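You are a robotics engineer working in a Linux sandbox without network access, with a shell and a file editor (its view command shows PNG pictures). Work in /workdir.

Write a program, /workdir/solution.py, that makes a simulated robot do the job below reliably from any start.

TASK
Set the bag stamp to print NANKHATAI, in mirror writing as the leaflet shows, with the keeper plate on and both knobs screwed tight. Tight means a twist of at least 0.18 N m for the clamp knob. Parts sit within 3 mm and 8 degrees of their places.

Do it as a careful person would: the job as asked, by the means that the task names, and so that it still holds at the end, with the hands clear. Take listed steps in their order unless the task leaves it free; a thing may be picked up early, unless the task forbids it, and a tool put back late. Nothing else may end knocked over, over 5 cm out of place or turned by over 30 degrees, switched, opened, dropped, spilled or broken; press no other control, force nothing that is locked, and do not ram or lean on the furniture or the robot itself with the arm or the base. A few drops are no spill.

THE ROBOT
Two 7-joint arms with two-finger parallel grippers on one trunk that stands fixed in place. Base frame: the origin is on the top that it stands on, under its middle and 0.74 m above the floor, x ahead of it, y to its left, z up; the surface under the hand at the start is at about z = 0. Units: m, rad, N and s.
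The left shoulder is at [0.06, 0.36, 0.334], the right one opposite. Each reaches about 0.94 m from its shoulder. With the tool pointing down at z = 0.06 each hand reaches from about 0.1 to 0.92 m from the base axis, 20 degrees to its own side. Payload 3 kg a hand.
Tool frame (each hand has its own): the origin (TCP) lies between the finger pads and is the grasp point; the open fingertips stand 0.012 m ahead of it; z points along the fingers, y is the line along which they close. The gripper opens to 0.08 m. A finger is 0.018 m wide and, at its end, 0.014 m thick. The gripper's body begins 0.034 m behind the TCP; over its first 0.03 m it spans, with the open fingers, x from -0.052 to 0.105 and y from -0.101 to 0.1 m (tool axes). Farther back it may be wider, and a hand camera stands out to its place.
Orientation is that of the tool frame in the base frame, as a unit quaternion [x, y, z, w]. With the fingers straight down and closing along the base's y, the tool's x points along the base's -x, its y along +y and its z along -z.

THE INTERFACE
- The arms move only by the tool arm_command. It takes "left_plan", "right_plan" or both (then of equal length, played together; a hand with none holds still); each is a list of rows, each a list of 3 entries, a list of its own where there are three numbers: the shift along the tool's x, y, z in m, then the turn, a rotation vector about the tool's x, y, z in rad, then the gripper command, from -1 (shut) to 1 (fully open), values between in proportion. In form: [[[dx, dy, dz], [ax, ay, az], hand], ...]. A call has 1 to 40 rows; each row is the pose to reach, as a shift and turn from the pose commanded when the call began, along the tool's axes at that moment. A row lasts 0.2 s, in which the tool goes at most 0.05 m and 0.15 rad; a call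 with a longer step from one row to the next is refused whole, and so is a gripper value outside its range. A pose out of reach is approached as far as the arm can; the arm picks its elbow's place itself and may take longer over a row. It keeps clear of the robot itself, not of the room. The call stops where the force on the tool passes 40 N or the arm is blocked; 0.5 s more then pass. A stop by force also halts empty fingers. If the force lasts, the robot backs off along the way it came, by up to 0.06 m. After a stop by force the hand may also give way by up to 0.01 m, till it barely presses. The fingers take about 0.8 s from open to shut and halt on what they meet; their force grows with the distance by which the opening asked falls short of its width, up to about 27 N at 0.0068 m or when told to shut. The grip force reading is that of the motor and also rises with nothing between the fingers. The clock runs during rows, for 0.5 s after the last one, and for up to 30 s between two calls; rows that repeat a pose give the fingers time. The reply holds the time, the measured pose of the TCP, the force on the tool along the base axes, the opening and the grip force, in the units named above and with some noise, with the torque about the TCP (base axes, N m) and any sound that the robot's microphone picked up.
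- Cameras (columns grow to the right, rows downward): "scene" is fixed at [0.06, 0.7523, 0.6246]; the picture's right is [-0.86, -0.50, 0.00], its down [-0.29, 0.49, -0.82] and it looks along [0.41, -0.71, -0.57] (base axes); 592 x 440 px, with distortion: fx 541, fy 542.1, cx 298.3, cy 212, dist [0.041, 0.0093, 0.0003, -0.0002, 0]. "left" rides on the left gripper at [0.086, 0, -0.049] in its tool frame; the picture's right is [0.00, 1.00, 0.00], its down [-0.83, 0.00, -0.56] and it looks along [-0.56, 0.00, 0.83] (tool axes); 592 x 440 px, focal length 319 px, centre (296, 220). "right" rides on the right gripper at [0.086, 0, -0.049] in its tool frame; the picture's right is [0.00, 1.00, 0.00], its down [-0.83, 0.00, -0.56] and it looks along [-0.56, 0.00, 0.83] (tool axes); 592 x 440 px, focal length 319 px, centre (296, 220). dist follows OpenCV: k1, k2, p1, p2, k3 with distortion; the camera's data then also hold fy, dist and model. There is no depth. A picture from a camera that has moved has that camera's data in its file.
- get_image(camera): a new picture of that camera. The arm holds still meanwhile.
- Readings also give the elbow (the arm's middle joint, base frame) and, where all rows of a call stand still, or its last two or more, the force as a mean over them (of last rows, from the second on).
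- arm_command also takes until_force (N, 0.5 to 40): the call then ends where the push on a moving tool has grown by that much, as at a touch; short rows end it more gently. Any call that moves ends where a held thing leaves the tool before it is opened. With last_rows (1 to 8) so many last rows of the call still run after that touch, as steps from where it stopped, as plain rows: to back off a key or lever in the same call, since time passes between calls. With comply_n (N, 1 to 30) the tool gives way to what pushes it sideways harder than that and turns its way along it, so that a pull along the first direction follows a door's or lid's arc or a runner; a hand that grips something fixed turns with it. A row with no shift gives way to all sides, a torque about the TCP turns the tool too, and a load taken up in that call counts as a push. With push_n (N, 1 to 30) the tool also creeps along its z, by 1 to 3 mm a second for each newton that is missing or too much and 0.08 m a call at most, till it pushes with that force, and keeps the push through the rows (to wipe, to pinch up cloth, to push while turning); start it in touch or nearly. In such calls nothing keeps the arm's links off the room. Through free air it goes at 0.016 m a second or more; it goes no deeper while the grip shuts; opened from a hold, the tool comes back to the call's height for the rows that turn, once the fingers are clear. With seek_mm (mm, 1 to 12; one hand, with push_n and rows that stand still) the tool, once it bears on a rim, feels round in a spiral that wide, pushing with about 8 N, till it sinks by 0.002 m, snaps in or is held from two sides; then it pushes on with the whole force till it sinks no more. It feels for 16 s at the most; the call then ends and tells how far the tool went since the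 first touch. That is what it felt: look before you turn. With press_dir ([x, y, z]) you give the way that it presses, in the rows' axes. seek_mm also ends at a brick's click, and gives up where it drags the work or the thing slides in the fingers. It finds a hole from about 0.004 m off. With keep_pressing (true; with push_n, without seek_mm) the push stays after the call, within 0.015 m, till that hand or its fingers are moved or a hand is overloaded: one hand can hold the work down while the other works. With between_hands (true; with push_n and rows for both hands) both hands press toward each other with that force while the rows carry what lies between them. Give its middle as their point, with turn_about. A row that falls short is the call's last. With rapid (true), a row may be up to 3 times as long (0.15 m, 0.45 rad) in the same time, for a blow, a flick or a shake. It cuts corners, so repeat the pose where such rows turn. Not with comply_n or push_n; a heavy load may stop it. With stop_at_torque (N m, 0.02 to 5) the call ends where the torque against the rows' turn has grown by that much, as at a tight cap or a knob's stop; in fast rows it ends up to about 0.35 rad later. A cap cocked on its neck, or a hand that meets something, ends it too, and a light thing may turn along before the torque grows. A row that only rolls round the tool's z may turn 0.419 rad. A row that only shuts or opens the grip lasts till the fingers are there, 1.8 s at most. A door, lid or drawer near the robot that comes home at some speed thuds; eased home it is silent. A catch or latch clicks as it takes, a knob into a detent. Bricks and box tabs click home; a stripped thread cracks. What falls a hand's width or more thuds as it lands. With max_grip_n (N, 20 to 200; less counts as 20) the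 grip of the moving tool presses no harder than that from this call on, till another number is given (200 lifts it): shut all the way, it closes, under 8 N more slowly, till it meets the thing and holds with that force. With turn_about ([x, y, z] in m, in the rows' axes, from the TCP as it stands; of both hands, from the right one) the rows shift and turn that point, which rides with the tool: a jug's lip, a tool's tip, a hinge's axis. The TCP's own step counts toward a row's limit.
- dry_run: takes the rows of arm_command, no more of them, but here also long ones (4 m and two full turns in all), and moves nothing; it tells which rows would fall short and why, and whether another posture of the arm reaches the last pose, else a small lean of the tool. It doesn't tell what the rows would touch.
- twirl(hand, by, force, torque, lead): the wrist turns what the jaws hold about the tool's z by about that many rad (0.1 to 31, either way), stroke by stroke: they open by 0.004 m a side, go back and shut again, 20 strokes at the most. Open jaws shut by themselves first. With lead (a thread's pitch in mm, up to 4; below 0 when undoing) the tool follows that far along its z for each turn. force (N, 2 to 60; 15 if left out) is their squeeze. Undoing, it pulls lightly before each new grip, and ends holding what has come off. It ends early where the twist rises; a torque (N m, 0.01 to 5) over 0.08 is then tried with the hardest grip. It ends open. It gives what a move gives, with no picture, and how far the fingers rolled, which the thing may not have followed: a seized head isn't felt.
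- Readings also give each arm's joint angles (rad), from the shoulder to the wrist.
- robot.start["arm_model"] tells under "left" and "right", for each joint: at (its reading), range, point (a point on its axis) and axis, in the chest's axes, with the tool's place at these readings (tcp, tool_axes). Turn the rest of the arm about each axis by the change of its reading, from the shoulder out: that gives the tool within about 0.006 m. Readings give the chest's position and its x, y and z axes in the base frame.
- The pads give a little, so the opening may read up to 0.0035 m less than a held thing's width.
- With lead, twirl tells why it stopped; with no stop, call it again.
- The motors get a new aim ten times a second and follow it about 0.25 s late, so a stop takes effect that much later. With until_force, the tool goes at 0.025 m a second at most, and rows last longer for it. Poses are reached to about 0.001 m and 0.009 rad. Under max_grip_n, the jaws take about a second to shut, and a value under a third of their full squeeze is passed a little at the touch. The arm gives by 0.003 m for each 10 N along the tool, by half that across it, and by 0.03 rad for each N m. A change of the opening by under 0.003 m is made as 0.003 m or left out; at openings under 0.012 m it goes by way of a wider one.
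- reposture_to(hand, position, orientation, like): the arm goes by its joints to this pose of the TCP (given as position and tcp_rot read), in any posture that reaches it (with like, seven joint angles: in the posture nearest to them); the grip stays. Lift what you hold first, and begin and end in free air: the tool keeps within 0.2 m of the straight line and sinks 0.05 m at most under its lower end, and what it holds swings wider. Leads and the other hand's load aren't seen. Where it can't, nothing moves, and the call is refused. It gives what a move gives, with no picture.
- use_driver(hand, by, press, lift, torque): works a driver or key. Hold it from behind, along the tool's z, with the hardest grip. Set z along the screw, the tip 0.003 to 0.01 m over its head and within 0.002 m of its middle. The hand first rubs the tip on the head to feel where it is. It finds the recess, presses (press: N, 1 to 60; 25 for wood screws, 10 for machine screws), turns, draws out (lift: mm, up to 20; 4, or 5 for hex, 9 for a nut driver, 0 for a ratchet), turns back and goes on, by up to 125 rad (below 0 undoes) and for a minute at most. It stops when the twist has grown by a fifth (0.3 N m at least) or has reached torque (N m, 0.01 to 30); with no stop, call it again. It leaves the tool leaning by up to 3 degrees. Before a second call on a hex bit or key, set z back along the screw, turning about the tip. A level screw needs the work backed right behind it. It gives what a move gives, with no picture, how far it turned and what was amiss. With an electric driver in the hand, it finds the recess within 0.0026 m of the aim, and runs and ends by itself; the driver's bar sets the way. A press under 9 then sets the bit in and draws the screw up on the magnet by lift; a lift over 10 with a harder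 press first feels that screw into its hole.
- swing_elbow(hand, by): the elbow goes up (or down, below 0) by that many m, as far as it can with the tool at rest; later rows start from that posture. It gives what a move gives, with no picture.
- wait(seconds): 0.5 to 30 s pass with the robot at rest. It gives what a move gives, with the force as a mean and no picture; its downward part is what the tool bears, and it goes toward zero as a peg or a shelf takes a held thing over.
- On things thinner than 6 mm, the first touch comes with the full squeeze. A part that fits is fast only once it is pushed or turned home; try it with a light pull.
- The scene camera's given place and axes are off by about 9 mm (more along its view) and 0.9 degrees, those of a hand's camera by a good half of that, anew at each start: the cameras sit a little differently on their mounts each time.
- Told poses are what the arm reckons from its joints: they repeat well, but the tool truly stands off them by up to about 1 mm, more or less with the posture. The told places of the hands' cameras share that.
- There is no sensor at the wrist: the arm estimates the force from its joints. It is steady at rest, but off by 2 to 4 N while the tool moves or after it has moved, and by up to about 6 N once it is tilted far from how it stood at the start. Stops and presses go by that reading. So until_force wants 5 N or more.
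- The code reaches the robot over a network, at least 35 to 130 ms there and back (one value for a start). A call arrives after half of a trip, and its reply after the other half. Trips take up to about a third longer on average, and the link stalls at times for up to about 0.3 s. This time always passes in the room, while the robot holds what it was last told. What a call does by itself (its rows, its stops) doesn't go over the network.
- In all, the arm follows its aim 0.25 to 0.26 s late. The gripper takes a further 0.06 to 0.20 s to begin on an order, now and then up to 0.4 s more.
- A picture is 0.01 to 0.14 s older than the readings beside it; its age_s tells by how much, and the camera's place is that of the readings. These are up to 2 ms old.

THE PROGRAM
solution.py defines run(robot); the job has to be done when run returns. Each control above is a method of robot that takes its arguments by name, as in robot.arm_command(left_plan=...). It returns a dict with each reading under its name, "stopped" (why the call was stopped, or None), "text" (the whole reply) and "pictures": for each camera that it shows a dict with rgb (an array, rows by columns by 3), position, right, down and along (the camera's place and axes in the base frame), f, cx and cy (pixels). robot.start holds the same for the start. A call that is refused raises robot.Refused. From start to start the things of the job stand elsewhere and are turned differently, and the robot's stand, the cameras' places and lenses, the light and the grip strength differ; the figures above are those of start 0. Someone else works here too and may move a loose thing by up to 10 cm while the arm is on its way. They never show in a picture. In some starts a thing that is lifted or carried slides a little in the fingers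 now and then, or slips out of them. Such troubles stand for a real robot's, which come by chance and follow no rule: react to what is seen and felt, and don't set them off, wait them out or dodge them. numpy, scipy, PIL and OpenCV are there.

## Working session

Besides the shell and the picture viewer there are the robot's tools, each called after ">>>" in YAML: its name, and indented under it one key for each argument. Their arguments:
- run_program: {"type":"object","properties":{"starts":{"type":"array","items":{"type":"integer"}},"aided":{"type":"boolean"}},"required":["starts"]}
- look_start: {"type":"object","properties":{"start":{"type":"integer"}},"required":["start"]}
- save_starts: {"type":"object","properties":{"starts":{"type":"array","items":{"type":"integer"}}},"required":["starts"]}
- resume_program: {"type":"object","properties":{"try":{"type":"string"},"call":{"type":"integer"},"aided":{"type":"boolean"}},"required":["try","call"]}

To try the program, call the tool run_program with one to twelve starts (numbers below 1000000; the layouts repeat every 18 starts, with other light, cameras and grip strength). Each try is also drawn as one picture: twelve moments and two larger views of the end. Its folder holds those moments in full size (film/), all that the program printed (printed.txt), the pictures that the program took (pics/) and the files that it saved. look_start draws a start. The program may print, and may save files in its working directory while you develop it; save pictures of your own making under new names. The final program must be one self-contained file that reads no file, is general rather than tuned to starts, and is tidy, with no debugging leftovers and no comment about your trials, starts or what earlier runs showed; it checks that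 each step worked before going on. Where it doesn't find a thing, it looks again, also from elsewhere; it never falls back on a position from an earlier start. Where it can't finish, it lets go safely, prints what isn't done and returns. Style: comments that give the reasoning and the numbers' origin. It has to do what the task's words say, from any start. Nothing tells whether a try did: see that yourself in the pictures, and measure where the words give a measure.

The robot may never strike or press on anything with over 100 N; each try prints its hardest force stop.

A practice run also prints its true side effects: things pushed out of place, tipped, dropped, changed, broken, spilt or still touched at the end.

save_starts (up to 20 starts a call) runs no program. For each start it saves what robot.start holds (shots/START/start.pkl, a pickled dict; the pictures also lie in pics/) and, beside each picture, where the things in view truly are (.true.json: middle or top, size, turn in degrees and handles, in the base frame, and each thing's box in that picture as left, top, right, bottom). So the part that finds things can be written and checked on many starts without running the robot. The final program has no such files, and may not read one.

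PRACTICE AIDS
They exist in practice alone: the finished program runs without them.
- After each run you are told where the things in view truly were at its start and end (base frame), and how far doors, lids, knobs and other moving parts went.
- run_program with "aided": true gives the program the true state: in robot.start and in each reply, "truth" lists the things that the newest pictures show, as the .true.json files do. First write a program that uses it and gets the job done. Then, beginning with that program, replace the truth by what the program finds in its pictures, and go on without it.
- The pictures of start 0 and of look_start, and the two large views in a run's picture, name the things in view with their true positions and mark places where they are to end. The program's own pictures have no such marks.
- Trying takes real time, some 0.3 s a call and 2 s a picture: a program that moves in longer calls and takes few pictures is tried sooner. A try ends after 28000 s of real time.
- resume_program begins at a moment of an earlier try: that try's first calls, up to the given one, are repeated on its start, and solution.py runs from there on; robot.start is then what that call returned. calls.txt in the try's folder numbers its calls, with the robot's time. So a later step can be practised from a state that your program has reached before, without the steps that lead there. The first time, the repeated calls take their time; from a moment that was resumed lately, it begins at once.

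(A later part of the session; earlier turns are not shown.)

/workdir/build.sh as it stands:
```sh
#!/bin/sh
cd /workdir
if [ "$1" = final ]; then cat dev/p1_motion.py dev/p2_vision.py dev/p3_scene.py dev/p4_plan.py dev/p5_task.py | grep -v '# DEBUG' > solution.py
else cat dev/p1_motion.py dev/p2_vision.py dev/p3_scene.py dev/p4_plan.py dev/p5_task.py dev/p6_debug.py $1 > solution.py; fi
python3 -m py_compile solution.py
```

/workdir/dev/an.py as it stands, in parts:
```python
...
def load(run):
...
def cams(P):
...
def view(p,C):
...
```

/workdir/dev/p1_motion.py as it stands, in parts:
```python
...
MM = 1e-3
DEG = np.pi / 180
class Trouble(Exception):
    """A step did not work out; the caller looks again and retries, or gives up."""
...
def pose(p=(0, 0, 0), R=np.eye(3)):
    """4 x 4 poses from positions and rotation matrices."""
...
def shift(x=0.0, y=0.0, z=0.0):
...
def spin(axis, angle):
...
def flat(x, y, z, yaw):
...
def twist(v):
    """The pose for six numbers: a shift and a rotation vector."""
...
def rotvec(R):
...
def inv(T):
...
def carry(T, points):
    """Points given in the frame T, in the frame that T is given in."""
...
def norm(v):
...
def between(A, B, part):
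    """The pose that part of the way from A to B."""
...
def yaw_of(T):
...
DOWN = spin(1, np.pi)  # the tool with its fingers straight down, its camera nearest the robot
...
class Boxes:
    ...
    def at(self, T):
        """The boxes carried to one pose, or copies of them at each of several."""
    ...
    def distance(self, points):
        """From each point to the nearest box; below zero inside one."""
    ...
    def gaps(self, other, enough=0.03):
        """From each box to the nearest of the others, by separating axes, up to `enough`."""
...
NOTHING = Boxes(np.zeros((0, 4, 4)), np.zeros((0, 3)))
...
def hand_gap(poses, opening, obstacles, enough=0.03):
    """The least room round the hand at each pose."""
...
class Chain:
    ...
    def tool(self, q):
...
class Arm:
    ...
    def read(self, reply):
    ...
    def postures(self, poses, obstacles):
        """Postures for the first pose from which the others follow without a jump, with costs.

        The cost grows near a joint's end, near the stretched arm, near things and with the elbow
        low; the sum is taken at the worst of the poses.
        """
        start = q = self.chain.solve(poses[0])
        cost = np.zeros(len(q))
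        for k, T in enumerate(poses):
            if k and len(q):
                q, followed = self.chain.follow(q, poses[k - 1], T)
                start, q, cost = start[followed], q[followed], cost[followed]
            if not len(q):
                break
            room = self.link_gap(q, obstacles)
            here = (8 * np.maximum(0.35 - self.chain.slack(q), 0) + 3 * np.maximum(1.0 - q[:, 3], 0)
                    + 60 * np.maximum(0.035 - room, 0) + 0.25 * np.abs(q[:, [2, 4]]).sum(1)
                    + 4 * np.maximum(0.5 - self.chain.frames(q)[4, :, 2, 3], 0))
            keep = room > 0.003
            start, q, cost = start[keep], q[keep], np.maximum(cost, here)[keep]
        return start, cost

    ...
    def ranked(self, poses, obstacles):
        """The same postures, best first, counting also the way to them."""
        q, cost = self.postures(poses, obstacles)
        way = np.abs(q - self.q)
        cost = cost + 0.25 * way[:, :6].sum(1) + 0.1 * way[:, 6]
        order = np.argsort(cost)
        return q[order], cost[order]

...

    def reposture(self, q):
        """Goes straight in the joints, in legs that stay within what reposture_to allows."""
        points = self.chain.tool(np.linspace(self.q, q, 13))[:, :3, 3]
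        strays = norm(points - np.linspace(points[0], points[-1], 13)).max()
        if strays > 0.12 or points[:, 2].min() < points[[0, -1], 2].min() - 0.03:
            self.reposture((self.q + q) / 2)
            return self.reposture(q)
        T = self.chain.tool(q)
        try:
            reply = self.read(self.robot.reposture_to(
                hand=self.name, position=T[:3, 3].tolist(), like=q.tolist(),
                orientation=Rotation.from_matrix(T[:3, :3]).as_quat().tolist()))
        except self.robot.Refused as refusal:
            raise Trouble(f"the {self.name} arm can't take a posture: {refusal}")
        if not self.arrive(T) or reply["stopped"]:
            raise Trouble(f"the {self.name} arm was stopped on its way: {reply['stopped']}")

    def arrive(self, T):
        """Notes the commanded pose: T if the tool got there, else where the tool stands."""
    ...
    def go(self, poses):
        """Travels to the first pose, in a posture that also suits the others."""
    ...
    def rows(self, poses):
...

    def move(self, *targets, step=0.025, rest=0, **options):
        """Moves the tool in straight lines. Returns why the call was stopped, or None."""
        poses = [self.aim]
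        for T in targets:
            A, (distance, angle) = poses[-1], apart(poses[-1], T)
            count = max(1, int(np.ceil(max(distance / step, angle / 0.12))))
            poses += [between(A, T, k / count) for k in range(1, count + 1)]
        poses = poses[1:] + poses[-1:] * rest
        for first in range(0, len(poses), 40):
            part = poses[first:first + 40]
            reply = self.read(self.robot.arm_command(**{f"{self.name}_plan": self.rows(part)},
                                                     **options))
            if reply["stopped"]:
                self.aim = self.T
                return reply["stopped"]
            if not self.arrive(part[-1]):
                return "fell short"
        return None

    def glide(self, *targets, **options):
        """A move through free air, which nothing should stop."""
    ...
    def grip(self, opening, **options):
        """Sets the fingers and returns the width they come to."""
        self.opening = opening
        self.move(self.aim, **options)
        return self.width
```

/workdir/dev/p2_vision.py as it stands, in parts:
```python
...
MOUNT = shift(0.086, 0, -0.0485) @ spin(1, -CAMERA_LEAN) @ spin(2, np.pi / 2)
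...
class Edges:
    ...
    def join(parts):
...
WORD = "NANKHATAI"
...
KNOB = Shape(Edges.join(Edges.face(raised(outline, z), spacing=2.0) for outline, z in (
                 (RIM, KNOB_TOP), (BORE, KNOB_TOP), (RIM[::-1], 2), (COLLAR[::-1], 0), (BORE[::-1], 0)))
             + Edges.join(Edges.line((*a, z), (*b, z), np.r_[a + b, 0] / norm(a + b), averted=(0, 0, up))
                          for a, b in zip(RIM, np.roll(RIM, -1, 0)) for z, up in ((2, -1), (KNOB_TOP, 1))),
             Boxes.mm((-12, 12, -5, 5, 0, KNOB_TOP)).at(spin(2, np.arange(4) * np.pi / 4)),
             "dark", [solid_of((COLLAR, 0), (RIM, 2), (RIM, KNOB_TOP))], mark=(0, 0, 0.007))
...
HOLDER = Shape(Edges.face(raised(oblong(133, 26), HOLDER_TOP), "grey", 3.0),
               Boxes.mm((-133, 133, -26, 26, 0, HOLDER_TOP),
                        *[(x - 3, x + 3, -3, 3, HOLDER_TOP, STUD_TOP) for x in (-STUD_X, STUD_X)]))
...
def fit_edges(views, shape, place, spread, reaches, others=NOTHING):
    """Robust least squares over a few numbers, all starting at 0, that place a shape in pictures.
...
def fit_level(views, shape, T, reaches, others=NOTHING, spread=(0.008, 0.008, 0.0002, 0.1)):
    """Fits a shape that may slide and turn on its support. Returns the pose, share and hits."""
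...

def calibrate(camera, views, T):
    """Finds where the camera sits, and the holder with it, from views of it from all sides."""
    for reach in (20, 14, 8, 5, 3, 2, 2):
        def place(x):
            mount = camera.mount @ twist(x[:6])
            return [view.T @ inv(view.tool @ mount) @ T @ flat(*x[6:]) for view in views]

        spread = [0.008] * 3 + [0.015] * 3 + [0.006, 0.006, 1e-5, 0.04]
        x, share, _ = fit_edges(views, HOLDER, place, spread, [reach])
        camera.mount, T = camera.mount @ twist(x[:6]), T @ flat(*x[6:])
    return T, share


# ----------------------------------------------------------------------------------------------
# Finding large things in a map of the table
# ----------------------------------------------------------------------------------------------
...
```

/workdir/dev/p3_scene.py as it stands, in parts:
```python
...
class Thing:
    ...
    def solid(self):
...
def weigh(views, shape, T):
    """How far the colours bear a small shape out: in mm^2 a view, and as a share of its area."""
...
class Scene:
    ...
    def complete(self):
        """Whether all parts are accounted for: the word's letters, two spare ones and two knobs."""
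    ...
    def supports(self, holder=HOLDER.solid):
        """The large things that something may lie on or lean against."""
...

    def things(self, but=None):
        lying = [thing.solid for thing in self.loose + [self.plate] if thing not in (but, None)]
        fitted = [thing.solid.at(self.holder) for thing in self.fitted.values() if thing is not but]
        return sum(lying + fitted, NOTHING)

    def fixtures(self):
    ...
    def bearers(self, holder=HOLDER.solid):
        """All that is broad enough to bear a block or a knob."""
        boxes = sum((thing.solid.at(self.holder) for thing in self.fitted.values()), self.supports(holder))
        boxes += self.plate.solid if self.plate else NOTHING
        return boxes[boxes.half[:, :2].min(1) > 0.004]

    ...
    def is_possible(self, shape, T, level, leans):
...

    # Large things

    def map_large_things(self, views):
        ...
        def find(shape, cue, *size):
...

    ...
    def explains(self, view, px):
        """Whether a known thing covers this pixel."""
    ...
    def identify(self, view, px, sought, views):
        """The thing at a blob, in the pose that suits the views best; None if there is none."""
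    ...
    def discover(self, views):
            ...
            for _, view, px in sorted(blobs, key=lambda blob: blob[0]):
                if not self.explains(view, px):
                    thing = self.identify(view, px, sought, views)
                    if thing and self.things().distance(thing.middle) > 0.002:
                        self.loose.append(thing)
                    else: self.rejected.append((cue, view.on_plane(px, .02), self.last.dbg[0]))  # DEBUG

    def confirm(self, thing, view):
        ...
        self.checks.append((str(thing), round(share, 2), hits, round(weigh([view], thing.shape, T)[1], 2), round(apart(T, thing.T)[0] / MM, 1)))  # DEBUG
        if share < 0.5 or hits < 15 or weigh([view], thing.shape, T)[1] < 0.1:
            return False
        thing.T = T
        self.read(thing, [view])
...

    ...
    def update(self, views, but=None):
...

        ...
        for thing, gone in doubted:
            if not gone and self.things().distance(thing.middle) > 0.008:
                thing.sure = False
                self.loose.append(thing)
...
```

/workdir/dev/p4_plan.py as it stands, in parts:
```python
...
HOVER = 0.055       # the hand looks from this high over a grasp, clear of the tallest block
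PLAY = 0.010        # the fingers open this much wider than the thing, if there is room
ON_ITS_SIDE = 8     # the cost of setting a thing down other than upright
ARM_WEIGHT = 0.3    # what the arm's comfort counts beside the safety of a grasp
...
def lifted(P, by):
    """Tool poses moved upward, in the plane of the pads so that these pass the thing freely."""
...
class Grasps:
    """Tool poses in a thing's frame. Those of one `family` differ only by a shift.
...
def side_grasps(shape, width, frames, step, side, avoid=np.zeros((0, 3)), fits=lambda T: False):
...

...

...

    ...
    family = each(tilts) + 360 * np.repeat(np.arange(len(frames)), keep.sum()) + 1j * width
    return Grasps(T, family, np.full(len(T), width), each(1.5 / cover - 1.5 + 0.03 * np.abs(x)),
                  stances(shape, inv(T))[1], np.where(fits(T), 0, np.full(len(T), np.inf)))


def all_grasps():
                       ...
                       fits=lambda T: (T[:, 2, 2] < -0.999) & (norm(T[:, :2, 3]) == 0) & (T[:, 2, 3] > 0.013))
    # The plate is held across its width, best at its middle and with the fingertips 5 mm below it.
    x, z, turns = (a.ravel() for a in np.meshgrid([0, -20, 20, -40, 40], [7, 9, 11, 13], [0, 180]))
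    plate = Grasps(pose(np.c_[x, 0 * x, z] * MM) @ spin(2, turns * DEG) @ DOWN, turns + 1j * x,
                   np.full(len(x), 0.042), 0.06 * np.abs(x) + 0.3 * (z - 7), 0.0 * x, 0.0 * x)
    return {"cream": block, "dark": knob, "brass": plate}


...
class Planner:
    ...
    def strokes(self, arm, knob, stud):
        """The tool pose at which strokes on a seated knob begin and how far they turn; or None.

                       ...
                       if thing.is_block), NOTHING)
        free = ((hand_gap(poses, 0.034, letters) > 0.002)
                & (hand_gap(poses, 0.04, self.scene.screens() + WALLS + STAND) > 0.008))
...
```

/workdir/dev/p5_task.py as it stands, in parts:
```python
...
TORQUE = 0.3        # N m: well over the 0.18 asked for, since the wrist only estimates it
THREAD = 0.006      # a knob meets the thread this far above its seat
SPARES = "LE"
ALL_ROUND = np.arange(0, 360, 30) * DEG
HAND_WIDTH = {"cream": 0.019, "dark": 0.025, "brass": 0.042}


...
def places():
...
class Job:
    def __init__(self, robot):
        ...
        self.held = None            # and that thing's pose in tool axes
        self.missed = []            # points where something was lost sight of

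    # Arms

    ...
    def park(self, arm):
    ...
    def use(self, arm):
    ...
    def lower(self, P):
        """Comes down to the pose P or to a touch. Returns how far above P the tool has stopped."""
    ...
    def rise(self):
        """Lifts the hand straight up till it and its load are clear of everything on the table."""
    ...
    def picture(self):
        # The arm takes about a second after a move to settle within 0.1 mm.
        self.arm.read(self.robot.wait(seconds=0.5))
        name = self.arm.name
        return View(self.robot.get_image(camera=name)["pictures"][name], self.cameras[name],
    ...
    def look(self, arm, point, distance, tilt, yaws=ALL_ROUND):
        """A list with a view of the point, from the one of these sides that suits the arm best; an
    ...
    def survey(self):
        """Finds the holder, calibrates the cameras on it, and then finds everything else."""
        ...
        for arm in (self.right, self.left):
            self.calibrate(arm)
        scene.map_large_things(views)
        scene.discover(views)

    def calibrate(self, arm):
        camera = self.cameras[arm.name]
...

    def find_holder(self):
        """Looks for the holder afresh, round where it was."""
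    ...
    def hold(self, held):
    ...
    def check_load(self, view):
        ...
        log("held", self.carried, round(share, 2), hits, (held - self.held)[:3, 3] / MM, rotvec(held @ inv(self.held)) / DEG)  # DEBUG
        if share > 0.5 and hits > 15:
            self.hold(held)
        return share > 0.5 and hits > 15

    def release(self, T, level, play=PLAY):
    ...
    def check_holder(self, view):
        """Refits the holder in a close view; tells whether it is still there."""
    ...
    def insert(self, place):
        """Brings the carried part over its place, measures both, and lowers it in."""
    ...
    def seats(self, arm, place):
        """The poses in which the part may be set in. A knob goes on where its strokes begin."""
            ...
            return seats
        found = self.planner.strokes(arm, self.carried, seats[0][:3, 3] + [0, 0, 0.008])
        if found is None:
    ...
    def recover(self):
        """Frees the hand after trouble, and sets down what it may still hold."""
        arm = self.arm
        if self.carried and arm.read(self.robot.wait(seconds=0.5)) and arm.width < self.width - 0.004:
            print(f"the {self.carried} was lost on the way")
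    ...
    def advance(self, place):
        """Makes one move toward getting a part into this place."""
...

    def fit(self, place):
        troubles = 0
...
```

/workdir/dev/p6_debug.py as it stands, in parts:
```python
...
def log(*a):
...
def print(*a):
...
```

```bash
cd /workdir; cat > dev/t31.py <<'E'
exec(open('/workdir/dev/an.py').read().split("if __name__")[0])
def cal2(camera, views, T, reaches=(20,14,8,5,3,2,2)):
    camera.mount=MOUNT
    def place(x):
        mount = MOUNT @ twist(x[:6])
        return [view.T @ inv(view.tool @ mount) @ T @ flat(*x[6:]) for view in views]
    spread = [0.005,0.005,0.008] + [0.009] * 3 + [0.01, 0.01, 1e-5, 0.06]
    x, share, _ = fit_edges(views, HOLDER, place, spread, reaches)
    camera.mount=MOUNT@twist(x[:6]); return T@flat(*x[6:]), share
for run in ('009_start0','009_start5'):
    P=load(run); C=cams(P)
    tr=[t for p in P[:17] for t in (p['truth'] or []) if 'holder' in t['name']][0]; print(run,tr['name'],tr.get('centre'),{k:v for k,v in tr.items() if k in('turn','yaw','turn_deg','top')})
    H0=P[5]['state']['large']['holder']; print('init',H0[:3,3]*1e3,yaw_of(H0)/DEG)
    for k in C:
        print(k,'was',(inv(MOUNT)@C[k].mount)[:3,3]*1e3,rotvec(inv(MOUNT)@C[k].mount)/DEG)
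        for name,sel in (('calib',P[5:17]),('+survey',P[:17])):
            vs=[view(p,C) for p in sel if p['arm']==k]
            T,share=cal2(C[k],vs,H0)
            print('  ',name,len(vs),round(share,2),(inv(MOUNT)@C[k].mount)[:3,3]*1e3,rotvec(inv(MOUNT)@C[k].mount)/DEG,T[:3,3]*1e3,round(yaw_of(T)/DEG,2))
E
export OMP_NUM_THREADS=1; python3 dev/t31.py
```

```text
009_start0 stamp holder [0.305, -0.105, 0.017] {'yaw': 152.0}
init [ 304. -112.    0.] -30.000000000000004
left was [ 3.78 -2.18  8.81] [ 0.27 -0.69 -0.38]
   calib 6 1.0 [ 3.76 -2.16  8.83] [ 0.28 -0.68 -0.3 ] [ 304.68 -105.09    0.  ] -27.62
   +survey 8 1.0 [ 4.54 -2.18  8.81] [ 0.26 -0.91 -0.02] [ 304.62 -105.07    0.  ] -27.94
right was [ 3.41  3.17 -4.67] [ 0.1   0.56 -0.6 ]
   calib 6 0.93 [ 4.06  3.17 -4.6 ] [ 0.09  0.37 -0.2 ] [ 303.63 -104.6    -0.  ] -28.14
   +survey 9 0.95 [ 3.41  3.54 -5.58] [ 0.19  0.56 -0.23] [ 304.38 -105.02   -0.  ] -28.07
009_start5 stamp holder [0.309, 0.037, 0.017] {'yaw': 41.0}
init [308.  36.   0.] -138.0
left was [-6.23  7.99 -1.74] [ 0.3   0.92 -1.54]
   calib 6 0.96 [-3.75  7.42 -1.87] [ 0.17  0.18 -0.06] [309.66  38.48  -0.  ] -139.03
   +survey 8 0.89 [-4.15  7.09 -0.98] [0.08 0.27 0.01] [310.16  38.9   -0.  ] -139.09
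right was [0.35 0.71 0.74] [-0.13  0.87 -2.12]
   calib 6 0.93 [2.61 0.29 1.43] [-0.28  0.2  -0.64] [311.67  38.81   0.  ] -138.98
   +survey 9 0.91 [1.93 0.13 1.47] [-0.32  0.4  -0.94] [311.63  38.79   0.  ] -138.64
```

```bash
cd /workdir; python3 - <<'E'
import re
def sub(path, old, new):
    s=open(path).read(); assert s.count(old)==1,(path,old,s.count(old)); open(path,'w').write(s.replace(old,new))
s=open('dev/p2_vision.py').read()
a=s.index('def calibrate(camera'); b=s.index('# ----',a)
s=s[:a]+'''def calibrate(camera, views, T):
    """Finds where the camera sits, and the holder with it, from views of it from all sides."""
    def place(x):
        # Moving the camera on its mount looks the same as moving the holder the other way.
        return [view.T @ inv(view.tool @ MOUNT @ twist(x[:6])) @ T @ flat(*x[6:]) for view in views]

    # The mounts are said to be off by some 5 mm, more along the view, and by half a degree.
    spread = [0.005, 0.005, 0.008] + [0.5 * DEG] * 3 + [0.01, 0.01, 1e-5, 0.06]
    camera.mount = MOUNT
    x, share, _ = fit_edges(views, HOLDER, place, spread, [20, 20, 14, 8, 5, 3, 2, 2])
    camera.mount = MOUNT @ twist(x[:6])
    return T @ flat(*x[6:]), share


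'''+s[b:]
open('dev/p2_vision.py','w').write(s)

sub('dev/p1_motion.py','''        """Goes straight in the joints, in legs that stay within what reposture_to allows."""
        points = self.chain.tool(np.linspace(self.q, q, 13))[:, :3, 3]
        strays = norm(points - np.linspace(points[0], points[-1], 13)).max()
        if strays > 0.12 or points[:, 2].min() < points[[0, -1], 2].min() - 0.03:
            self.reposture((self.q + q) / 2)
            return self.reposture(q)
        T = self.chain.tool(q)
        try:
            reply = self.read(self.robot.reposture_to(
                hand=self.name, position=T[:3, 3].tolist(), like=q.tolist(),
                orientation=Rotation.from_matrix(T[:3, :3]).as_quat().tolist()))
        except self.robot.Refused as refusal:
            raise Trouble(f"the {self.name} arm can't take a posture: {refusal}")
        if not self.arrive(T) or reply["stopped"]:
            raise Trouble(f"the {self.name} arm was stopped on its way: {reply['stopped']}")
''','''        """Goes straight in the joints, in legs that keep near enough to a straight move of the tool
        for reposture_to; with a load it also minds how the tool tilts."""
        poses = self.chain.tool(np.linspace(self.q, q, 13))
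        direct = np.array([between(poses[0], poses[-1], part) for part in np.linspace(0, 1, 13)])
        if (norm((poses - direct)[:, :3, 3]).max() < 0.12
                and poses[:, 2, 3].min() > direct[:, 2, 3].min() - 0.03
                and (norm((poses - direct)[:, 2, :3]).max() < 10 * DEG or not len(self.load.T))):
            T = poses[-1]
            try:
                reply = self.read(self.robot.reposture_to(
                    hand=self.name, position=T[:3, 3].tolist(), like=q.tolist(),
                    orientation=Rotation.from_matrix(T[:3, :3]).as_quat().tolist()))
                if not self.arrive(T) or reply["stopped"]:
                    raise Trouble(f"the {self.name} arm was stopped on its way: {reply['stopped']}")
                return
            except self.robot.Refused as refusal:
                if np.abs(q - self.q).max() < 0.3:
                    raise Trouble(f"the {self.name} arm can't take a posture: {refusal}")
        self.reposture((self.q + q) / 2)
        self.reposture(q)
''')
sub('dev/p1_motion.py','''        cost = cost + 0.25 * way[:, :6].sum(1) + 0.1 * way[:, 6]
''','''        cost = cost + (0.5 if len(self.load.T) else 0.25) * way[:, :6].sum(1) + 0.1 * way[:, 6]
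''')
sub('dev/p1_motion.py','''+ 0.25 * np.abs(q[:, [2, 4]]).sum(1)''','''+ np.abs(q[:, [2, 4]]) @ [0.25, 0.5]''')
sub('dev/p4_plan.py','each(1.5 / cover - 1.5 + 0.03 * np.abs(x))','1.5 / each(cover) - 1.5 + 0.03 * np.abs(each(x))')
sub('dev/p4_plan.py','''    # The plate is held across its width, best at its middle and with the fingertips 5 mm below it.
    x, z, turns = (a.ravel() for a in np.meshgrid([0, -20, 20, -40, 40], [7, 9, 11, 13], [0, 180]))
    plate = Grasps(pose(np.c_[x, 0 * x, z] * MM) @ spin(2, turns * DEG) @ DOWN, turns + 1j * x,
                   np.full(len(x), 0.042), 0.06 * np.abs(x) + 0.3 * (z - 7), 0.0 * x, 0.0 * x)
''','''    # The plate is held across its width with the fingertips 5 mm below it. It hangs level when held
    # near its middle; 14 mm off that, the camera has the end of the window in view.
    x, z, turns = (a.ravel() for a in np.meshgrid([-14, -30, 0, 20], [7, 9, 11, 13], [0, 180]))
    plate = Grasps(spin(2, turns * DEG) @ pose(np.c_[x, 0 * x, z] * MM) @ DOWN, turns + 1j * x,
                   np.full(len(x), 0.042), 0.1 * np.abs(x + 14) + 0.3 * (z - 7), 0.0 * x, 0.0 * x)
''')
E
grep -n "twirl" -r dev/e*.py | head; sed -n 1,60p runs/006_start0/printed.txt 2>/dev/null | cut -c1-260 | grep -i -n "twirl\|stroke\|rolled" | head
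```

```text
dev/e4.py:71:            o=robot.twirl(hand='right',by=20,torque=0.25,lead=1.0); R.read(o); R.aim=R.T; R.opening=R.width; P(o['text']); P(o['stopped']); pic(R,'twirl','knob,holder')
```

```bash
cd /workdir; ls runs/006*; grep -h -i "twirl\|stroke\|rolled\|twist" runs/006_start0/*.txt | cut -c1-330 | head -20; sed -n 55,85p dev/e4.py
```

```text
calls.txt
film
film.png
log.txt
pics
pics.pkl
printed.txt
solution.py
84 160.2 s twirl
86 221.7 s twirl
88 264.2 s twirl
fingers rolled: 17.279
strokes: 7
pic twirl [('stamp holder', [0.305, -0.105, 0.017], 152.0, 0), ('clamp knob', [0.203, -0.051, 0.031], -57.0, 0), ('clamp knob', [0.275, -0.372, 0.014], -4.0, 0)]
fingers rolled: 15.708
strokes: 6
pic twirl [('stamp holder', [0.303, -0.105, 0.017], 152.0, 0), ('clamp knob', [0.201, -0.051, 0.029], 123.0, 0), ('clamp knob', [0.275, -0.372, 0.014], -4.0, 0)]
fingers rolled: 4.992
strokes: 5
stopped: the twist at the wrist rose to the torque asked for
the twist at the wrist rose to the torque asked for
pic twirl [('stamp holder', [0.302, -0.105, 0.017], 152.0, 0), ('clamp knob', [0.201, -0.051, 0.028], 176.0, 0), ('clamp knob', [0.275, -0.372, 0.014], -4.0, 0)]
    S(R,'down',R.move(B@G,step=0.015,rest=2)); R.grip(0.0); S(R,'grip'); pic(R,'gripped','plate')
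    S(R,'up',R.move(shift(z=0.06)@B@G)); pic(R,'held','plate')
    Ts=[H@shift(z=0.018)@spin(2,y)@G for y in (0,np.pi)]; T=min(Ts,key=lambda T:apart(T,R.aim)[1])
    S(R,'over',R.move(shift(z=0.062)@T,shift(z=0.025)@T,rest=3)); pic(R,'over','plate,holder')
    S(R,'in',R.move(shift(z=-0.002)@T,step=0.002,until_force=6)); P('target',T[:3,3]*1e3); pic(R,'in','plate,holder')
    R.grip(0.056); S(R,'up',R.move(shift(z=0.06)@R.aim)); pic(R,'after','plate,holder')
    for kn,sx in zip(get('knob'),(1,-1)):
        B=shift(*kn['centre'][:2],kn['foot_top_z'][0])
        T=best(R,[B@shift(z=0.0145)@spin(2,(pl['yaw']+y)*DEG)@DOWN for y in (90,270)]); G=inv(B)@T
        R.grip(0.038); R.go([shift(z=0.05)@T,T]); pic(R,'above','knob')
        S(R,'down',R.move(T,step=0.015,rest=2)); R.grip(0.0); S(R,'grip'); pic(R,'gripped','knob')
        S(R,'up',R.move(shift(z=0.06)@T)); pic(R,'held','knob')
        T=shift(*carry(H,[sx*0.115,0,0.022]))@G
        R.go([shift(z=0.05)@T,T]);S(R,'over',R.move(shift(z=0.016)@T,rest=3)); pic(R,'over','knob,holder')
        S(R,'in',R.move(T,step=0.002,until_force=6)); P('target',T[:3,3]*1e3); pic(R,'in','knob,holder')
        for i in range(3):
            o=robot.twirl(hand='right',by=20,torque=0.25,lead=1.0); R.read(o); R.aim=R.T; R.opening=R.width; P(o['text']); P(o['stopped']); pic(R,'twirl','knob,holder')
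        S(R,'up',R.move(shift(z=0.06)@R.aim)); pic(R,'after','knob,holder')
    park(R)
```

```bash
cd /workdir; grep -h -B22 "fingers rolled" runs/006_start0/log.txt | grep -i "right_joint\|rolled\|right_tcp\|right_ft\|right_pos\|right_grip\|time\|^in \|right_wrist" | cut -c1-200 | head -50; ls runs | grep 006
```

```text
time: 160.2
right_position: [0.2033, -0.0503, 0.0405]
right_tcp_rot: [0.995, -0.099, -0.004, 0.0]
right_wrist_force: [-0.9, 0.6, -1.8]
right_ft_torque: [-0.16, -0.04, -0.11]
right_grip_width: 0.0398
right_gripper_force: 0.0
right_joint angles: [0.937, 0.482, 0.271, 2.325, 2.817, -0.37, 1.681]
fingers rolled: 17.279
time: 221.7
right_position: [0.2018, -0.0506, 0.0388]
right_tcp_rot: [0.994, -0.108, -0.003, -0.006]
right_wrist_force: [-0.6, 0.6, -1.1]
right_ft_torque: [-0.12, -0.16, -0.26]
right_grip_width: 0.0388
right_gripper_force: 0.1
right_joint angles: [0.97, 0.475, 0.232, 2.332, 2.859, -0.349, 1.66]
fingers rolled: 15.708
time: 264.2
right_position: [0.2009, -0.0506, 0.0378]
right_tcp_rot: [0.652, 0.758, 0.004, -0.005]
right_wrist_force: [-0.6, 1.0, -1.9]
right_ft_torque: [-0.23, -0.04, -0.28]
right_grip_width: 0.0388
right_gripper_force: 0.2
right_joint angles: [0.56, 0.565, 0.771, 2.447, 2.138, -0.452, 0.475]
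fingers rolled: 4.992
006_start0
```

```bash
cd /workdir; cat > dev/sub.py <<'E'
def sub(path, old, new):
    path='/workdir/dev/'+{1:'p1_motion',2:'p2_vision',3:'p3_scene',4:'p4_plan',5:'p5_task',6:'p6_debug'}[path]+'.py'
    s=open(path).read(); assert s.count(old)==1,(path,old[:70],s.count(old)); open(path,'w').write(s.replace(old,new))
def cut(path, start, end, new):
    path='/workdir/dev/'+{1:'p1_motion',2:'p2_vision',3:'p3_scene',4:'p4_plan',5:'p5_task',6:'p6_debug'}[path]+'.py'
    s=open(path).read(); assert s.count(start)==1,(path,start,s.count(start)); a=s.index(start); b=s.index(end,a) if end else len(s); open(path,'w').write(s[:a]+new+s[b:])
E
python3 - <<'E'
import sys; sys.path.insert(0,'/workdir/dev')
from sub import *
sub(1,'''        self.move(self.aim, **options)
        return self.width
''','''        self.move(self.aim, **options)
        return self.width

    def twirl(self, by, torque, pitch):
        """Turns what is between the fingers and lets go. Tells whether the twist rose to the torque."""
        reply = self.read(self.robot.twirl(hand=self.name, by=by, torque=torque, lead=pitch / MM))
        log("twirl", round(by, 2), reply.get("fingers rolled"), reply.get("strokes"), "turned %.2f" % rotvec(inv(self.aim) @ self.T)[2], (self.T - self.aim)[:3, 3] / MM, "w %.1f" % (self.width / MM), "q7 %.2f" % self.q[6], self.force)  # DEBUG
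        self.aim, self.opening = self.T, self.width
        return "twist" in (reply["stopped"] or "")
''')
sub(3,'''        if share < 0.5 or hits < 15 or weigh([view], thing.shape, T)[1] < 0.1:
            return False
''','''        # Colour is the weaker witness: a block's top looks grey in the sun, and its sides like wood.
        if share < 0.5 or hits < 15 or share + weigh([view], thing.shape, T)[1] / 2 < 0.6:
            return False
''')
sub(3,'''                if not self.explains(view, px):
                    thing = self.identify(view, px, sought, views)
                    if thing and self.things().distance(thing.middle) > 0.002:
''','''                if not self.complete() and not self.explains(view, px):
                    thing = self.identify(view, px, sought, views)
                    if thing and self.has_room_for(thing):
''')
sub(3,'''            if not gone and self.things().distance(thing.middle) > 0.008:
''','''            if not gone and self.has_room_for(thing, 0.008):
''')
sub(3,'''    # Large things
''','''    def has_room_for(self, thing, margin=0.002):
        """Whether a thing that was seen is another than the known ones."""
        return (self.things().distance(thing.middle) > margin
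                and thing.solid.gaps(self.parts_on()).min() > -0.002)

    # Large things
''')
sub(3,'''    def things(self, but=None):
        lying = [thing.solid for thing in self.loose + [self.plate] if thing not in (but, None)]
        fitted = [thing.solid.at(self.holder) for thing in self.fitted.values() if thing is not but]
        return sum(lying + fitted, NOTHING)
''','''    def parts_on(self, but=None):
        """What has been put on the holder."""
        return sum((thing.solid.at(self.holder) for thing in self.fitted.values() if thing is not but), NOTHING)

    def things(self, but=None):
        return sum((thing.solid for thing in self.loose + [self.plate] if thing not in (but, None)),
                   self.parts_on(but))
''')
sub(3,'''        boxes = sum((thing.solid.at(self.holder) for thing in self.fitted.values()), self.supports(holder))
        boxes += self.plate.solid if self.plate else NOTHING
''','''        boxes = self.supports(holder) + self.parts_on() + (self.plate.solid if self.plate else NOTHING)
''')
sub(5,'HAND_WIDTH = {"cream": 0.019, "dark": 0.025, "brass": 0.042}\n','')
sub(5,'''THREAD = 0.006      # a knob meets the thread this far above its seat
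''','''THREAD = 0.006      # a knob meets the thread this far above its seat,
LEAD = 0.001        # and sinks by this much a turn
''')
sub(5,'''            self.calibrate(arm)
''','''            self.calibrate(arm, [view for view in views if view.camera is self.cameras[arm.name]])
''')
cut(5,'    def calibrate(self, arm):','    def find_holder','''    def calibrate(self, arm, far_views):
        """Views aimed beside the holder's middle tell the camera's roll from the holder's turn."""
        camera = self.cameras[arm.name]
        sides = ((0, 5, 0.2, 0, 0.04), (45, 34, 0.22, -0.04, 0), (90, 30, 0.19, 0.05, 0),
                 (180, 15, 0.2, 0, -0.03), (225, 20, 0.2, 0.04, 0), (270, 10, 0.17, -0.06, 0))
        for _ in range(3):
            T = self.scene.holder
            views = [view for yaw, tilt, distance, x, y in sides for view in self.look(
                arm, carry(T, [x, y, 0.017]), distance, tilt, yaw_of(T) + np.array([yaw, yaw + 15]) * DEG)]
            if len(views) > 3:
                T, share = calibrate(camera, views + far_views, T)
                log("calibrated", arm.name, len(views), share, (inv(MOUNT) @ camera.mount)[:3, 3] / MM, rotvec(inv(MOUNT) @ camera.mount) / DEG, T[:2, 3] / MM, yaw_of(T) / DEG)  # DEBUG
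                if share > 0.75:
                    self.scene.holder = T
                    return
            # The holder may have been moved since the first views.
            camera.mount, far_views = MOUNT, []
            self.find_holder()
        raise Trouble(f"the {arm.name} camera's pictures of the holder don't agree")

''')
sub(5,'''        if share > 0.5 and hits > 15:
            self.hold(held)
        return share > 0.5 and hits > 15
''','''        if share > 0.5 and hits > 10:
            self.hold(held)
        return share > 0.5 and hits > 10
''')
cut(5,'    def fit(self, place):',None,'''    def persist(self, step, done, aim):
        """Repeats a step till the aim is reached; after trouble it frees the hand and goes on."""
        troubles = 0
        for _ in range(100):
            try:
                self.recover()
                if done():
                    return
                step()
            except Trouble as trouble:
                print(trouble)
                troubles += 1
                if troubles > 12:
                    break
        raise Trouble(f"could not {aim}")

    def fit(self, place):
        self.persist(lambda: self.advance(place), lambda: place in self.scene.fitted, f"fit {place.name}")

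    def measure_knob(self, knob, views):
        """Notes how high a knob stands on its stud; returns its pose as these views show it."""
        scene = self.scene
        T, share, hits = fit_level(views, KNOB, scene.holder @ knob.T, [8, 5, 3, 2, 2], scene.things(knob),
                                   (0.0015, 0.0015, 0.004, 1e-4))
        log("knob", round(share, 2), hits, (inv(scene.holder) @ T)[:3, 3] / MM)  # DEBUG
        if share < 0.5:
            raise Trouble("a knob is not to be seen on its stud")
        knob.T = shift(*knob.T[:2, 3], T[2, 3])
        return T

    def screw(self, place):
        """Turns a knob down, stroke by stroke, till the twist rises; then looks whether it is home."""
        scene = self.scene
        knob, seat = scene.fitted[place], place.seats[0][:3, 3] - [0, 0, THREAD]
        for arm in self.arm, self.arm.other:
            self.use(arm)
            found = self.planner.strokes(arm, knob, carry(scene.holder, seat + [0, 0, KNOB_GRIP]))
            if found:
                break
        else:
            raise Trouble(f"no hand has room to turn {place.name}")
        P, stroke = found
        arm.grip(KNOB_OPENING)
        arm.go([lifted(P, HOVER), P, P @ spin(2, stroke)])
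        view = self.picture()
        if not self.check_holder(view):
            return self.find_holder()
        P[:2, 3] = self.measure_knob(knob, [view])[:2, 3]
        arm.glide(lifted(P, 0.045))
        if self.lower(P) > 0.003:
            raise Trouble(f"the hand met something over {place.name}")
        tight = False
        for _ in range(int(2 * np.pi * (THREAD / LEAD + 2) / stroke)):
            tight = arm.twirl(stroke, TORQUE, LEAD)
            if tight:
                break
            arm.opening = KNOB_OPENING
            arm.glide(P, turn=0.4)
        self.rise()
        views = [self.picture()]
        self.check_holder(views[0])
        self.measure_knob(knob, views)
        if tight and knob.T[2, 3] < seat[2] + 0.0015:
            self.tight.append(place)
        else:
            raise Trouble(f"{place.name} is not home yet")

    def tighten(self, place):
        self.persist(lambda: self.screw(place), lambda: place in self.tight, f"tighten {place.name}")

    def work(self):
        self.survey()
        for place in self.places:
            self.fit(place)
            log(place.name, "is on")  # DEBUG
            if place.shape is KNOB:
                self.tighten(place)

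    def finish(self):
        """Lets go, takes the hands clear and tells what is not done."""
        for step in (self.recover, lambda: self.park(self.arm)):
            try:
                step()
            except Trouble as trouble:
                print(trouble)
        missing = [f"{place.name} is not {'tight' if place in self.scene.fitted else 'on'}"
                   for place in self.places
                   if place not in (self.tight if place.shape is KNOB else self.scene.fitted)]
        print("Not done: " + "; ".join(missing) if missing else f"The stamp is set to print {WORD}.")


def run(robot):
    job = Job(robot)
    try:
        job.work()
    except Trouble as trouble:
        print(trouble)
    job.finish()
''')
sub(5,'''        self.missed = []            # points where something was lost sight of
''','''        self.missed = []            # points where something was lost sight of
        self.places, self.tight = places(), []
''')
sub(5,'''SPARES = "LE"
''','''KNOB_GRIP = 0.014   # the TCP's height over that seat: the fingertips then clear the plate by 2 mm
SPARES = "LE"
''')
sub(5,'seats[0][:3, 3] + [0, 0, 0.008])','seats[0][:3, 3] + [0, 0, KNOB_GRIP - THREAD])')
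sub(4,'''ON_ITS_SIDE = 8 ''','''KNOB_OPENING = 0.034    # between strokes; wider, the fingers would meet the last letter
ON_ITS_SIDE = 8 ''')
sub(4,'hand_gap(poses, 0.034, letters)','hand_gap(poses, KNOB_OPENING, letters)')
sub(1,'def move(self, *targets, step=0.025, rest=0, **options):','def move(self, *targets, step=0.025, turn=0.12, rest=0, **options):')
sub(1,'angle / 0.12))))','angle / turn))))')
E
./build.sh; echo built
```

```text
built
```

```bash
cd /workdir; python3 - <<'E'
import sys; sys.path.insert(0,'/workdir/dev')
from sub import *
sub(5,'''            arm.glide(P, turn=0.4)
''','''            arm.glide(arm.aim @ spin(2, -rotvec(inv(P) @ arm.aim)[2]), P, turn=0.4)
''')
sub(1,'''            reply = self.read(self.robot.arm_command(**{f"{self.name}_plan": self.rows(part)},
                                                     **options))
''','''            reply = self.command("arm_command", **{f"{self.name}_plan": self.rows(part)}, **options)
''')
sub(1,'''self.read(self.robot.twirl(hand=self.name, by=by, torque=torque, lead=pitch / MM))''','''self.command("twirl", hand=self.name, by=by, torque=torque, lead=pitch / MM)''')
sub(1,'''    def reposture(self, q):
''','''    def command(self, control, **arguments):
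        try:
            return self.read(getattr(self.robot, control)(**arguments))
        except self.robot.Refused as refusal:
            raise Trouble(f"the {self.name} arm refuses {control}: {refusal}")

    def reposture(self, q):
''')
sub(1,'''            try:
                reply = self.read(self.robot.reposture_to(
                    hand=self.name, position=T[:3, 3].tolist(), like=q.tolist(),
                    orientation=Rotation.from_matrix(T[:3, :3]).as_quat().tolist()))
                if not self.arrive(T) or reply["stopped"]:
                    raise Trouble(f"the {self.name} arm was stopped on its way: {reply['stopped']}")
                return
            except self.robot.Refused as refusal:
                if np.abs(q - self.q).max() < 0.3:
                    raise Trouble(f"the {self.name} arm can't take a posture: {refusal}")
''','''            try:
                reply = self.command("reposture_to", hand=self.name, position=T[:3, 3].tolist(), like=q.tolist(),
                                     orientation=Rotation.from_matrix(T[:3, :3]).as_quat().tolist())
            except Trouble:
                if np.abs(q - self.q).max() < 0.3:
                    raise
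            else:
                if self.arrive(T) and not reply["stopped"]:
                    return
                raise Trouble(f"the {self.name} arm was stopped on its way: {reply['stopped']}")
''')
sub(5,'self.arm.read(self.robot.wait(seconds=0.5))\n        name','self.arm.command("wait", seconds=0.5)\n        name')
sub(5,'arm.read(self.robot.wait(seconds=0.5)) and','arm.command("wait", seconds=0.5) and')
E
./build.sh
```

```text
(no output)
```

>>> run_program:
  starts: [0,5,2,7]
  aided: true

```text
start 0: the program ran to its end; ended at 1448 s after 964 calls; force stops 0; side effects: none; picture: runs/011_start0/film.png
truly, at the start (base frame, m): stamp holder middle [0.305, -0.105, 0.017], turned 152.0 degrees; letter n block middle [0.2, 0.206, 0.007], turned 52.0 degrees; letter a block middle [0.486, 0.326, 0.011], turned -71.0 degrees; letter n block middle [0.267, 0.27, 0.024], turned -124.0 degrees; letter k block middle [0.22, 0.095, 0.016], turned -93.0 degrees; letter h block middle [0.261, 0.116, 0.024], turned -32.0 degrees; letter a block middle [0.322, 0.355, 0.011], turned -164.0 degrees; letter t block middle [0.264, 0.31, 0.024], turned 10.0 degrees; letter a block middle [0.394, 0.063, 0.011], turned -174.0 degrees; letter i block middle [0.229, 0.291, 0.024], turned 174.0 degrees; keeper plate middle [0.363, -0.321, 0.022], turned -11.0 degrees; clamp knob middle [0.302, -0.248, 0.014], turned -153.0 degrees; clamp knob middle [0.275, -0.372, 0.014], turned -4.0 degrees; stamp leaflet middle [0.629, -0.112, 0.133], turned -89.0 degrees; letter l block middle [0.406, 0.236, 0.024], turned -91.0 degrees; keeper board middle [0.359, -0.34, 0.01], turned -101.0 degrees
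truly, at the end (base frame, m): stamp holder middle [0.303, -0.105, 0.017], turned 152.0 degrees; letter n block middle [0.335, -0.122, 0.024], turned -29.0 degrees; letter a block middle [0.351, -0.131, 0.024], turned -28.0 degrees; letter n block middle [0.366, -0.139, 0.024], turned -28.0 degrees; letter k block middle [0.319, -0.113, 0.024], turned -28.0 degrees; letter h block middle [0.303, -0.105, 0.024], turned 152.0 degrees; letter a block middle [0.255, -0.079, 0.024], turned -28.0 degrees; letter t block middle [0.271, -0.088, 0.024], turned -28.0 degrees; letter a block middle [0.287, -0.097, 0.024], turned -28.0 degrees; letter i block middle [0.239, -0.072, 0.024], turned -28.0 degrees; keeper plate middle [0.3, -0.023, 0.002], turned 162.0 degrees; clamp knob middle [0.302, -0.248, 0.014], turned -153.0 degrees; clamp knob middle [0.275, -0.372, 0.014], turned -4.0 degrees; red towel middle [0.47, -0.584, 0.021], its own corners [[0.528, -0.678, 0.004], [0.454, -0.611, 0.001], [0.38, -0.579, 0.005], [0.515, -0.52, 0.007]], 20% lying open
letter 7 (T) did not go in
letter 7 (T) did not go in
letter 7 (T) did not go in
letter 7 (T) did not go in
letter 7 (T) did not go in
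letter 7 (T) won't go in with this grasp
letter 9 (I) did not go in
letter 9 (I) did not go in
letter 9 (I) did not go in
letter 9 (I) did not go in
letter 9 (I) did not go in
letter 9 (I) won't go in with this grasp
letter 9 (I) did not go in
letter 9 (I) did not go in
letter 9 (I) did not go in
letter 9 (I) did not go in
letter 9 (I) did not go in
letter 9 (I) won't go in with this grasp
the keeper plate won't go in with this grasp
the hand met something over the plate
nothing can be taken for the keeper plate
nothing can be taken for the keeper plate
the block isn't where it was
the block isn't where it was
the hand met something over the block
the block isn't where it was
the block isn't where it was
the block isn't where it was
nothing can be taken for the keeper plate
nothing can be taken for the keeper plate
nothing can be taken for the keeper plate
could not fit the keeper plate
Not done: the keeper plate is not on; knob 1 is not on; knob 2 is not on

start 5: the program ran to its end; ended at 1069 s after 675 calls; force stops 4, the hardest at 40 N; side effects: none; picture: runs/011_start5/film.png
truly, at the start (base frame, m): stamp holder middle [0.309, 0.037, 0.017], turned 41.0 degrees; letter n block middle [0.298, 0.318, 0.024], turned 70.0 degrees; letter a block middle [0.321, 0.214, 0.024], turned 128.0 degrees; letter n block middle [0.381, 0.408, 0.024], turned 97.0 degrees; letter k block middle [0.417, 0.352, 0.007], turned 96.0 degrees; letter h block middle [0.332, 0.407, 0.024], turned 55.0 degrees; letter a block middle [0.186, 0.226, 0.024], turned -125.0 degrees; letter t block middle [0.237, 0.385, 0.024], turned -18.0 degrees; letter a block middle [0.38, 0.247, 0.024], turned -63.0 degrees; letter i block middle [0.382, 0.198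, 0.024], turned -95.0 degrees; keeper plate middle [0.3, -0.201, 0.022], turned -3.0 degrees; clamp knob middle [0.339, -0.153, 0.014], turned -79.0 degrees; clamp knob middle [0.284, -0.347, 0.006], turned -114.0 degrees; stamp leaflet middle [0.568, 0.029, 0.133], turned -90.0 degrees; letter l block middle [0.351, 0.327, 0.024], turned -89.0 degrees; letter board middle [0.281, 0.301, 0.004], turned -89.0 degrees
truly, at the end (base frame, m): stamp holder middle [0.311, 0.037, 0.017], turned 41.0 degrees; letter n block middle [0.285, 0.014, 0.024], turned -139.0 degrees; letter a block middle [0.325, 0.049, 0.024], turned -139.0 degrees; letter n block middle [0.257, -0.01, 0.024], turned -139.0 degrees; letter k block middle [0.298, 0.026, 0.024], turned -139.0 degrees; letter h block middle [0.312, 0.037, 0.024], turned -139.0 degrees; letter a block middle [0.352, 0.073, 0.024], turned -139.0 degrees; letter t block middle [0.339, 0.061, 0.024], turned -139.0 degrees; letter a block middle [0.271, 0.002, 0.024], turned -139.0 degrees; letter i block middle [0.366, 0.085, 0.024], turned 41.0 degrees; keeper plate middle [0.242, 0.037, 0.011], turned 41.0 degrees; clamp knob middle [0.339, -0.153, 0.014], turned -79.0 degrees; clamp knob middle [0.284, -0.347, 0.006], turned -114.0 degrees; red towel middle [0.42, -0.484, 0.021], its own corners [[0.478, -0.578, 0.004], [0.404, -0.511, 0.001], [0.33, -0.479, 0.005], [0.465, -0.42, 0.007]], 20% lying open; letter l block middle [0.351, 0.327, 0.024], turned -89.0 degrees
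letter 3 (N) did not go in
letter 7 (T) did not go in
letter 7 (T) did not go in
letter 7 (T) did not go in
letter 7 (T) did not go in
letter 7 (T) did not go in
letter 7 (T) won't go in with this grasp
the keeper plate won't go in with this grasp
nothing can be taken for the keeper plate
nothing can be taken for the keeper plate
the block isn't where it was
the block isn't where it was
the block isn't where it was
the block isn't where it was
the block isn't where it was
the block isn't where it was
the block isn't where it was
the block isn't where it was
the block isn't where it was
the block isn't where it was
could not fit the keeper plate
Not done: the keeper plate is not on; knob 1 is not on; knob 2 is not on

start 2: the program ran to its end; ended at 631 s after 480 calls; force stops 0; side effects: st keeper is still touched; picture: runs/011_start2/film.png
truly, at the start (base frame, m): stamp holder middle [0.3, 0.006, 0.017], turned -19.0 degrees; letter n block middle [0.354, 0.293, 0.024], turned 94.0 degrees; letter a block middle [0.33, 0.365, 0.024], turned 121.0 degrees; letter n block middle [0.369, 0.455, 0.024], turned 36.0 degrees; letter k block middle [0.276, 0.434, 0.024], turned -107.0 degrees; letter h block middle [0.34, 0.331, 0.024], turned 115.0 degrees; letter a block middle [0.377, 0.247, 0.016], turned -23.0 degrees; letter t block middle [0.418, 0.465, 0.024], turned 130.0 degrees; letter a block middle [0.19, 0.453, 0.007], turned -13.0 degrees; letter i block middle [0.419, 0.349, 0.024], turned 111.0 degrees; keeper plate middle [0.355, -0.165, 0.022], turned 0.0 degrees; clamp knob middle [0.421, -0.232, 0.014], turned -71.0 degrees; clamp knob middle [0.387, -0.104, 0.014], turned 142.0 degrees; stamp leaflet middle [0.616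, 0.079, 0.133], turned -88.0 degrees; letter l block middle [0.403, 0.416, 0.024], turned -83.0 degrees; letter board middle [0.337, 0.382, 0.004], turned -83.0 degrees
truly, at the end (base frame, m): stamp holder middle [0.3, 0.006, 0.017], turned -19.0 degrees; letter n block middle [0.334, -0.006, 0.024], turned -19.0 degrees; letter a block middle [0.282, 0.012, 0.024], turned -19.0 degrees; letter n block middle [0.367, -0.017, 0.024], turned -19.0 degrees; letter k block middle [0.317, 0.0, 0.024], turned -19.0 degrees; letter h block middle [0.3, 0.006, 0.024], turned 161.0 degrees; letter a block middle [0.351, -0.012, 0.024], turned -19.0 degrees; letter t block middle [0.265, 0.018, 0.024], turned -19.0 degrees; letter a block middle [0.249, 0.023, 0.024], turned -19.0 degrees; letter i block middle [0.231, 0.029, 0.024], turned -19.0 degrees; keeper plate middle [0.352, -0.528, 0.416], turned 151.0 degrees; clamp knob middle [0.421, -0.232, 0.014], turned -71.0 degrees; clamp knob middle [0.387, -0.104, 0.014], turned 142.0 degrees; letter l block middle [0.403, 0.416, 0.024], turned -83.0 degrees; red towel middle [0.47, -0.434, 0.021], its own corners [[0.528, -0.528, 0.004], [0.454, -0.461, 0.001], [0.38, -0.429, 0.005], [0.515, -0.37, 0.007]], 20% lying open; letter board middle [0.337, 0.382, 0.004], turned -83.0 degrees
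letter 7 (T) did not go in
letter 7 (T) did not go in
letter 7 (T) did not go in
letter 7 (T) did not go in
the keeper plate won't go in with this grasp
there is no place to set the plate down
there is no place to set the plate down
there is no place to set the plate down
there is no place to set the plate down
there is no place to set the plate down
there is no place to set the plate down
there is no place to set the plate down
there is no place to set the plate down
there is no place to set the plate down
there is no place to set the plate down
there is no place to set the plate down
there is no place to set the plate down
could not fit the keeper plate
there is no place to set the plate down
Not done: the keeper plate is not on; knob 1 is not on; knob 2 is not on

start 7: the program ran to its end; ended at 1559 s after 1041 calls; force stops 0; side effects: none; picture: runs/011_start7/film.png
truly, at the start (base frame, m): stamp holder middle [0.367, -0.084, 0.017], turned 59.0 degrees; letter n block middle [0.251, 0.092, 0.024], turned -39.0 degrees; letter a block middle [0.323, 0.133, 0.024], turned 112.0 degrees; letter n block middle [0.474, 0.149, 0.007], turned 161.0 degrees; letter k block middle [0.35, 0.328, 0.016], turned -85.0 degrees; letter h block middle [0.352, 0.22, 0.024], turned 90.0 degrees; letter a block middle [0.341, 0.185, 0.024], turned 130.0 degrees; letter t block middle [0.421, 0.102, 0.024], turned 173.0 degrees; letter a block middle [0.22, 0.259, 0.016], turned -152.0 degrees; letter i block middle [0.453, 0.25, 0.024], turned -177.0 degrees; keeper plate middle [0.345, -0.313, 0.022], turned 6.0 degrees; clamp knob middle [0.392, -0.409, 0.014], turned -24.0 degrees; clamp knob middle [0.379, -0.257, 0.014], turned 113.0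 degrees; stamp leaflet middle [0.613, 0.052, 0.133], turned -85.0 degrees; letter l block middle [0.412, 0.215, 0.024], turned -93.0 degrees; letter board middle [0.341, 0.194, 0.004], turned -93.0 degrees
truly, at the end (base frame, m): stamp holder middle [0.368, -0.087, 0.017], turned 60.0 degrees; letter n block middle [0.332, -0.149, 0.024], turned 60.0 degrees; letter a block middle [0.34, -0.135, 0.024], turned -120.0 degrees; letter n block middle [0.35, -0.118, 0.024], turned -120.0 degrees; letter k block middle [0.359, -0.103, 0.024], turned -121.0 degrees; letter h block middle [0.368, -0.088, 0.024], turned 60.0 degrees; letter a block middle [0.377, -0.072, 0.024], turned -120.0 degrees; letter t block middle [0.386, -0.056, 0.024], turned -120.0 degrees; letter a block middle [0.395, -0.041, 0.024], turned -120.0 degrees; letter i block middle [0.405, -0.025, 0.024], turned 60.0 degrees; keeper plate middle [0.301, -0.102, 0.029], turned -60.0 degrees; clamp knob middle [0.392, -0.409, 0.014], turned -24.0 degrees; clamp knob middle [0.379, -0.257, 0.014], turned 113.0 degrees; red towel middle [0.47, -0.584, 0.021], its own corners [[0.528, -0.678, 0.004], [0.454, -0.611, 0.001], [0.38, -0.579, 0.005], [0.515, -0.52, 0.007]], 20% lying open
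letter 5 (H) did not go in
letter 6 (A) did not go in
letter 6 (A) did not go in
letter 8 (A) did not go in
letter 9 (I) did not go in
letter 9 (I) did not go in
letter 9 (I) did not go in
letter 9 (I) did not go in
letter 9 (I) did not go in
letter 9 (I) won't go in with this grasp
letter 9 (I) did not go in
letter 9 (I) did not go in
letter 9 (I) did not go in
letter 9 (I) did not go in
letter 9 (I) did not go in
letter 9 (I) won't go in with this grasp
letter 9 (I) did not go in
the keeper plate won't go in with this grasp
the hand met something over the plate
nothing can be taken for the keeper plate
nothing can be taken for the keeper plate
the block isn't where it was
the block isn't where it was
the block isn't where it was
the block isn't where it was
the block isn't where it was
the block isn't where it was
the block isn't where it was
the block isn't where it was
the block isn't where it was
could not fit the keeper plate
Not done: the keeper plate is not on; knob 1 is not on; knob 2 is not on
```

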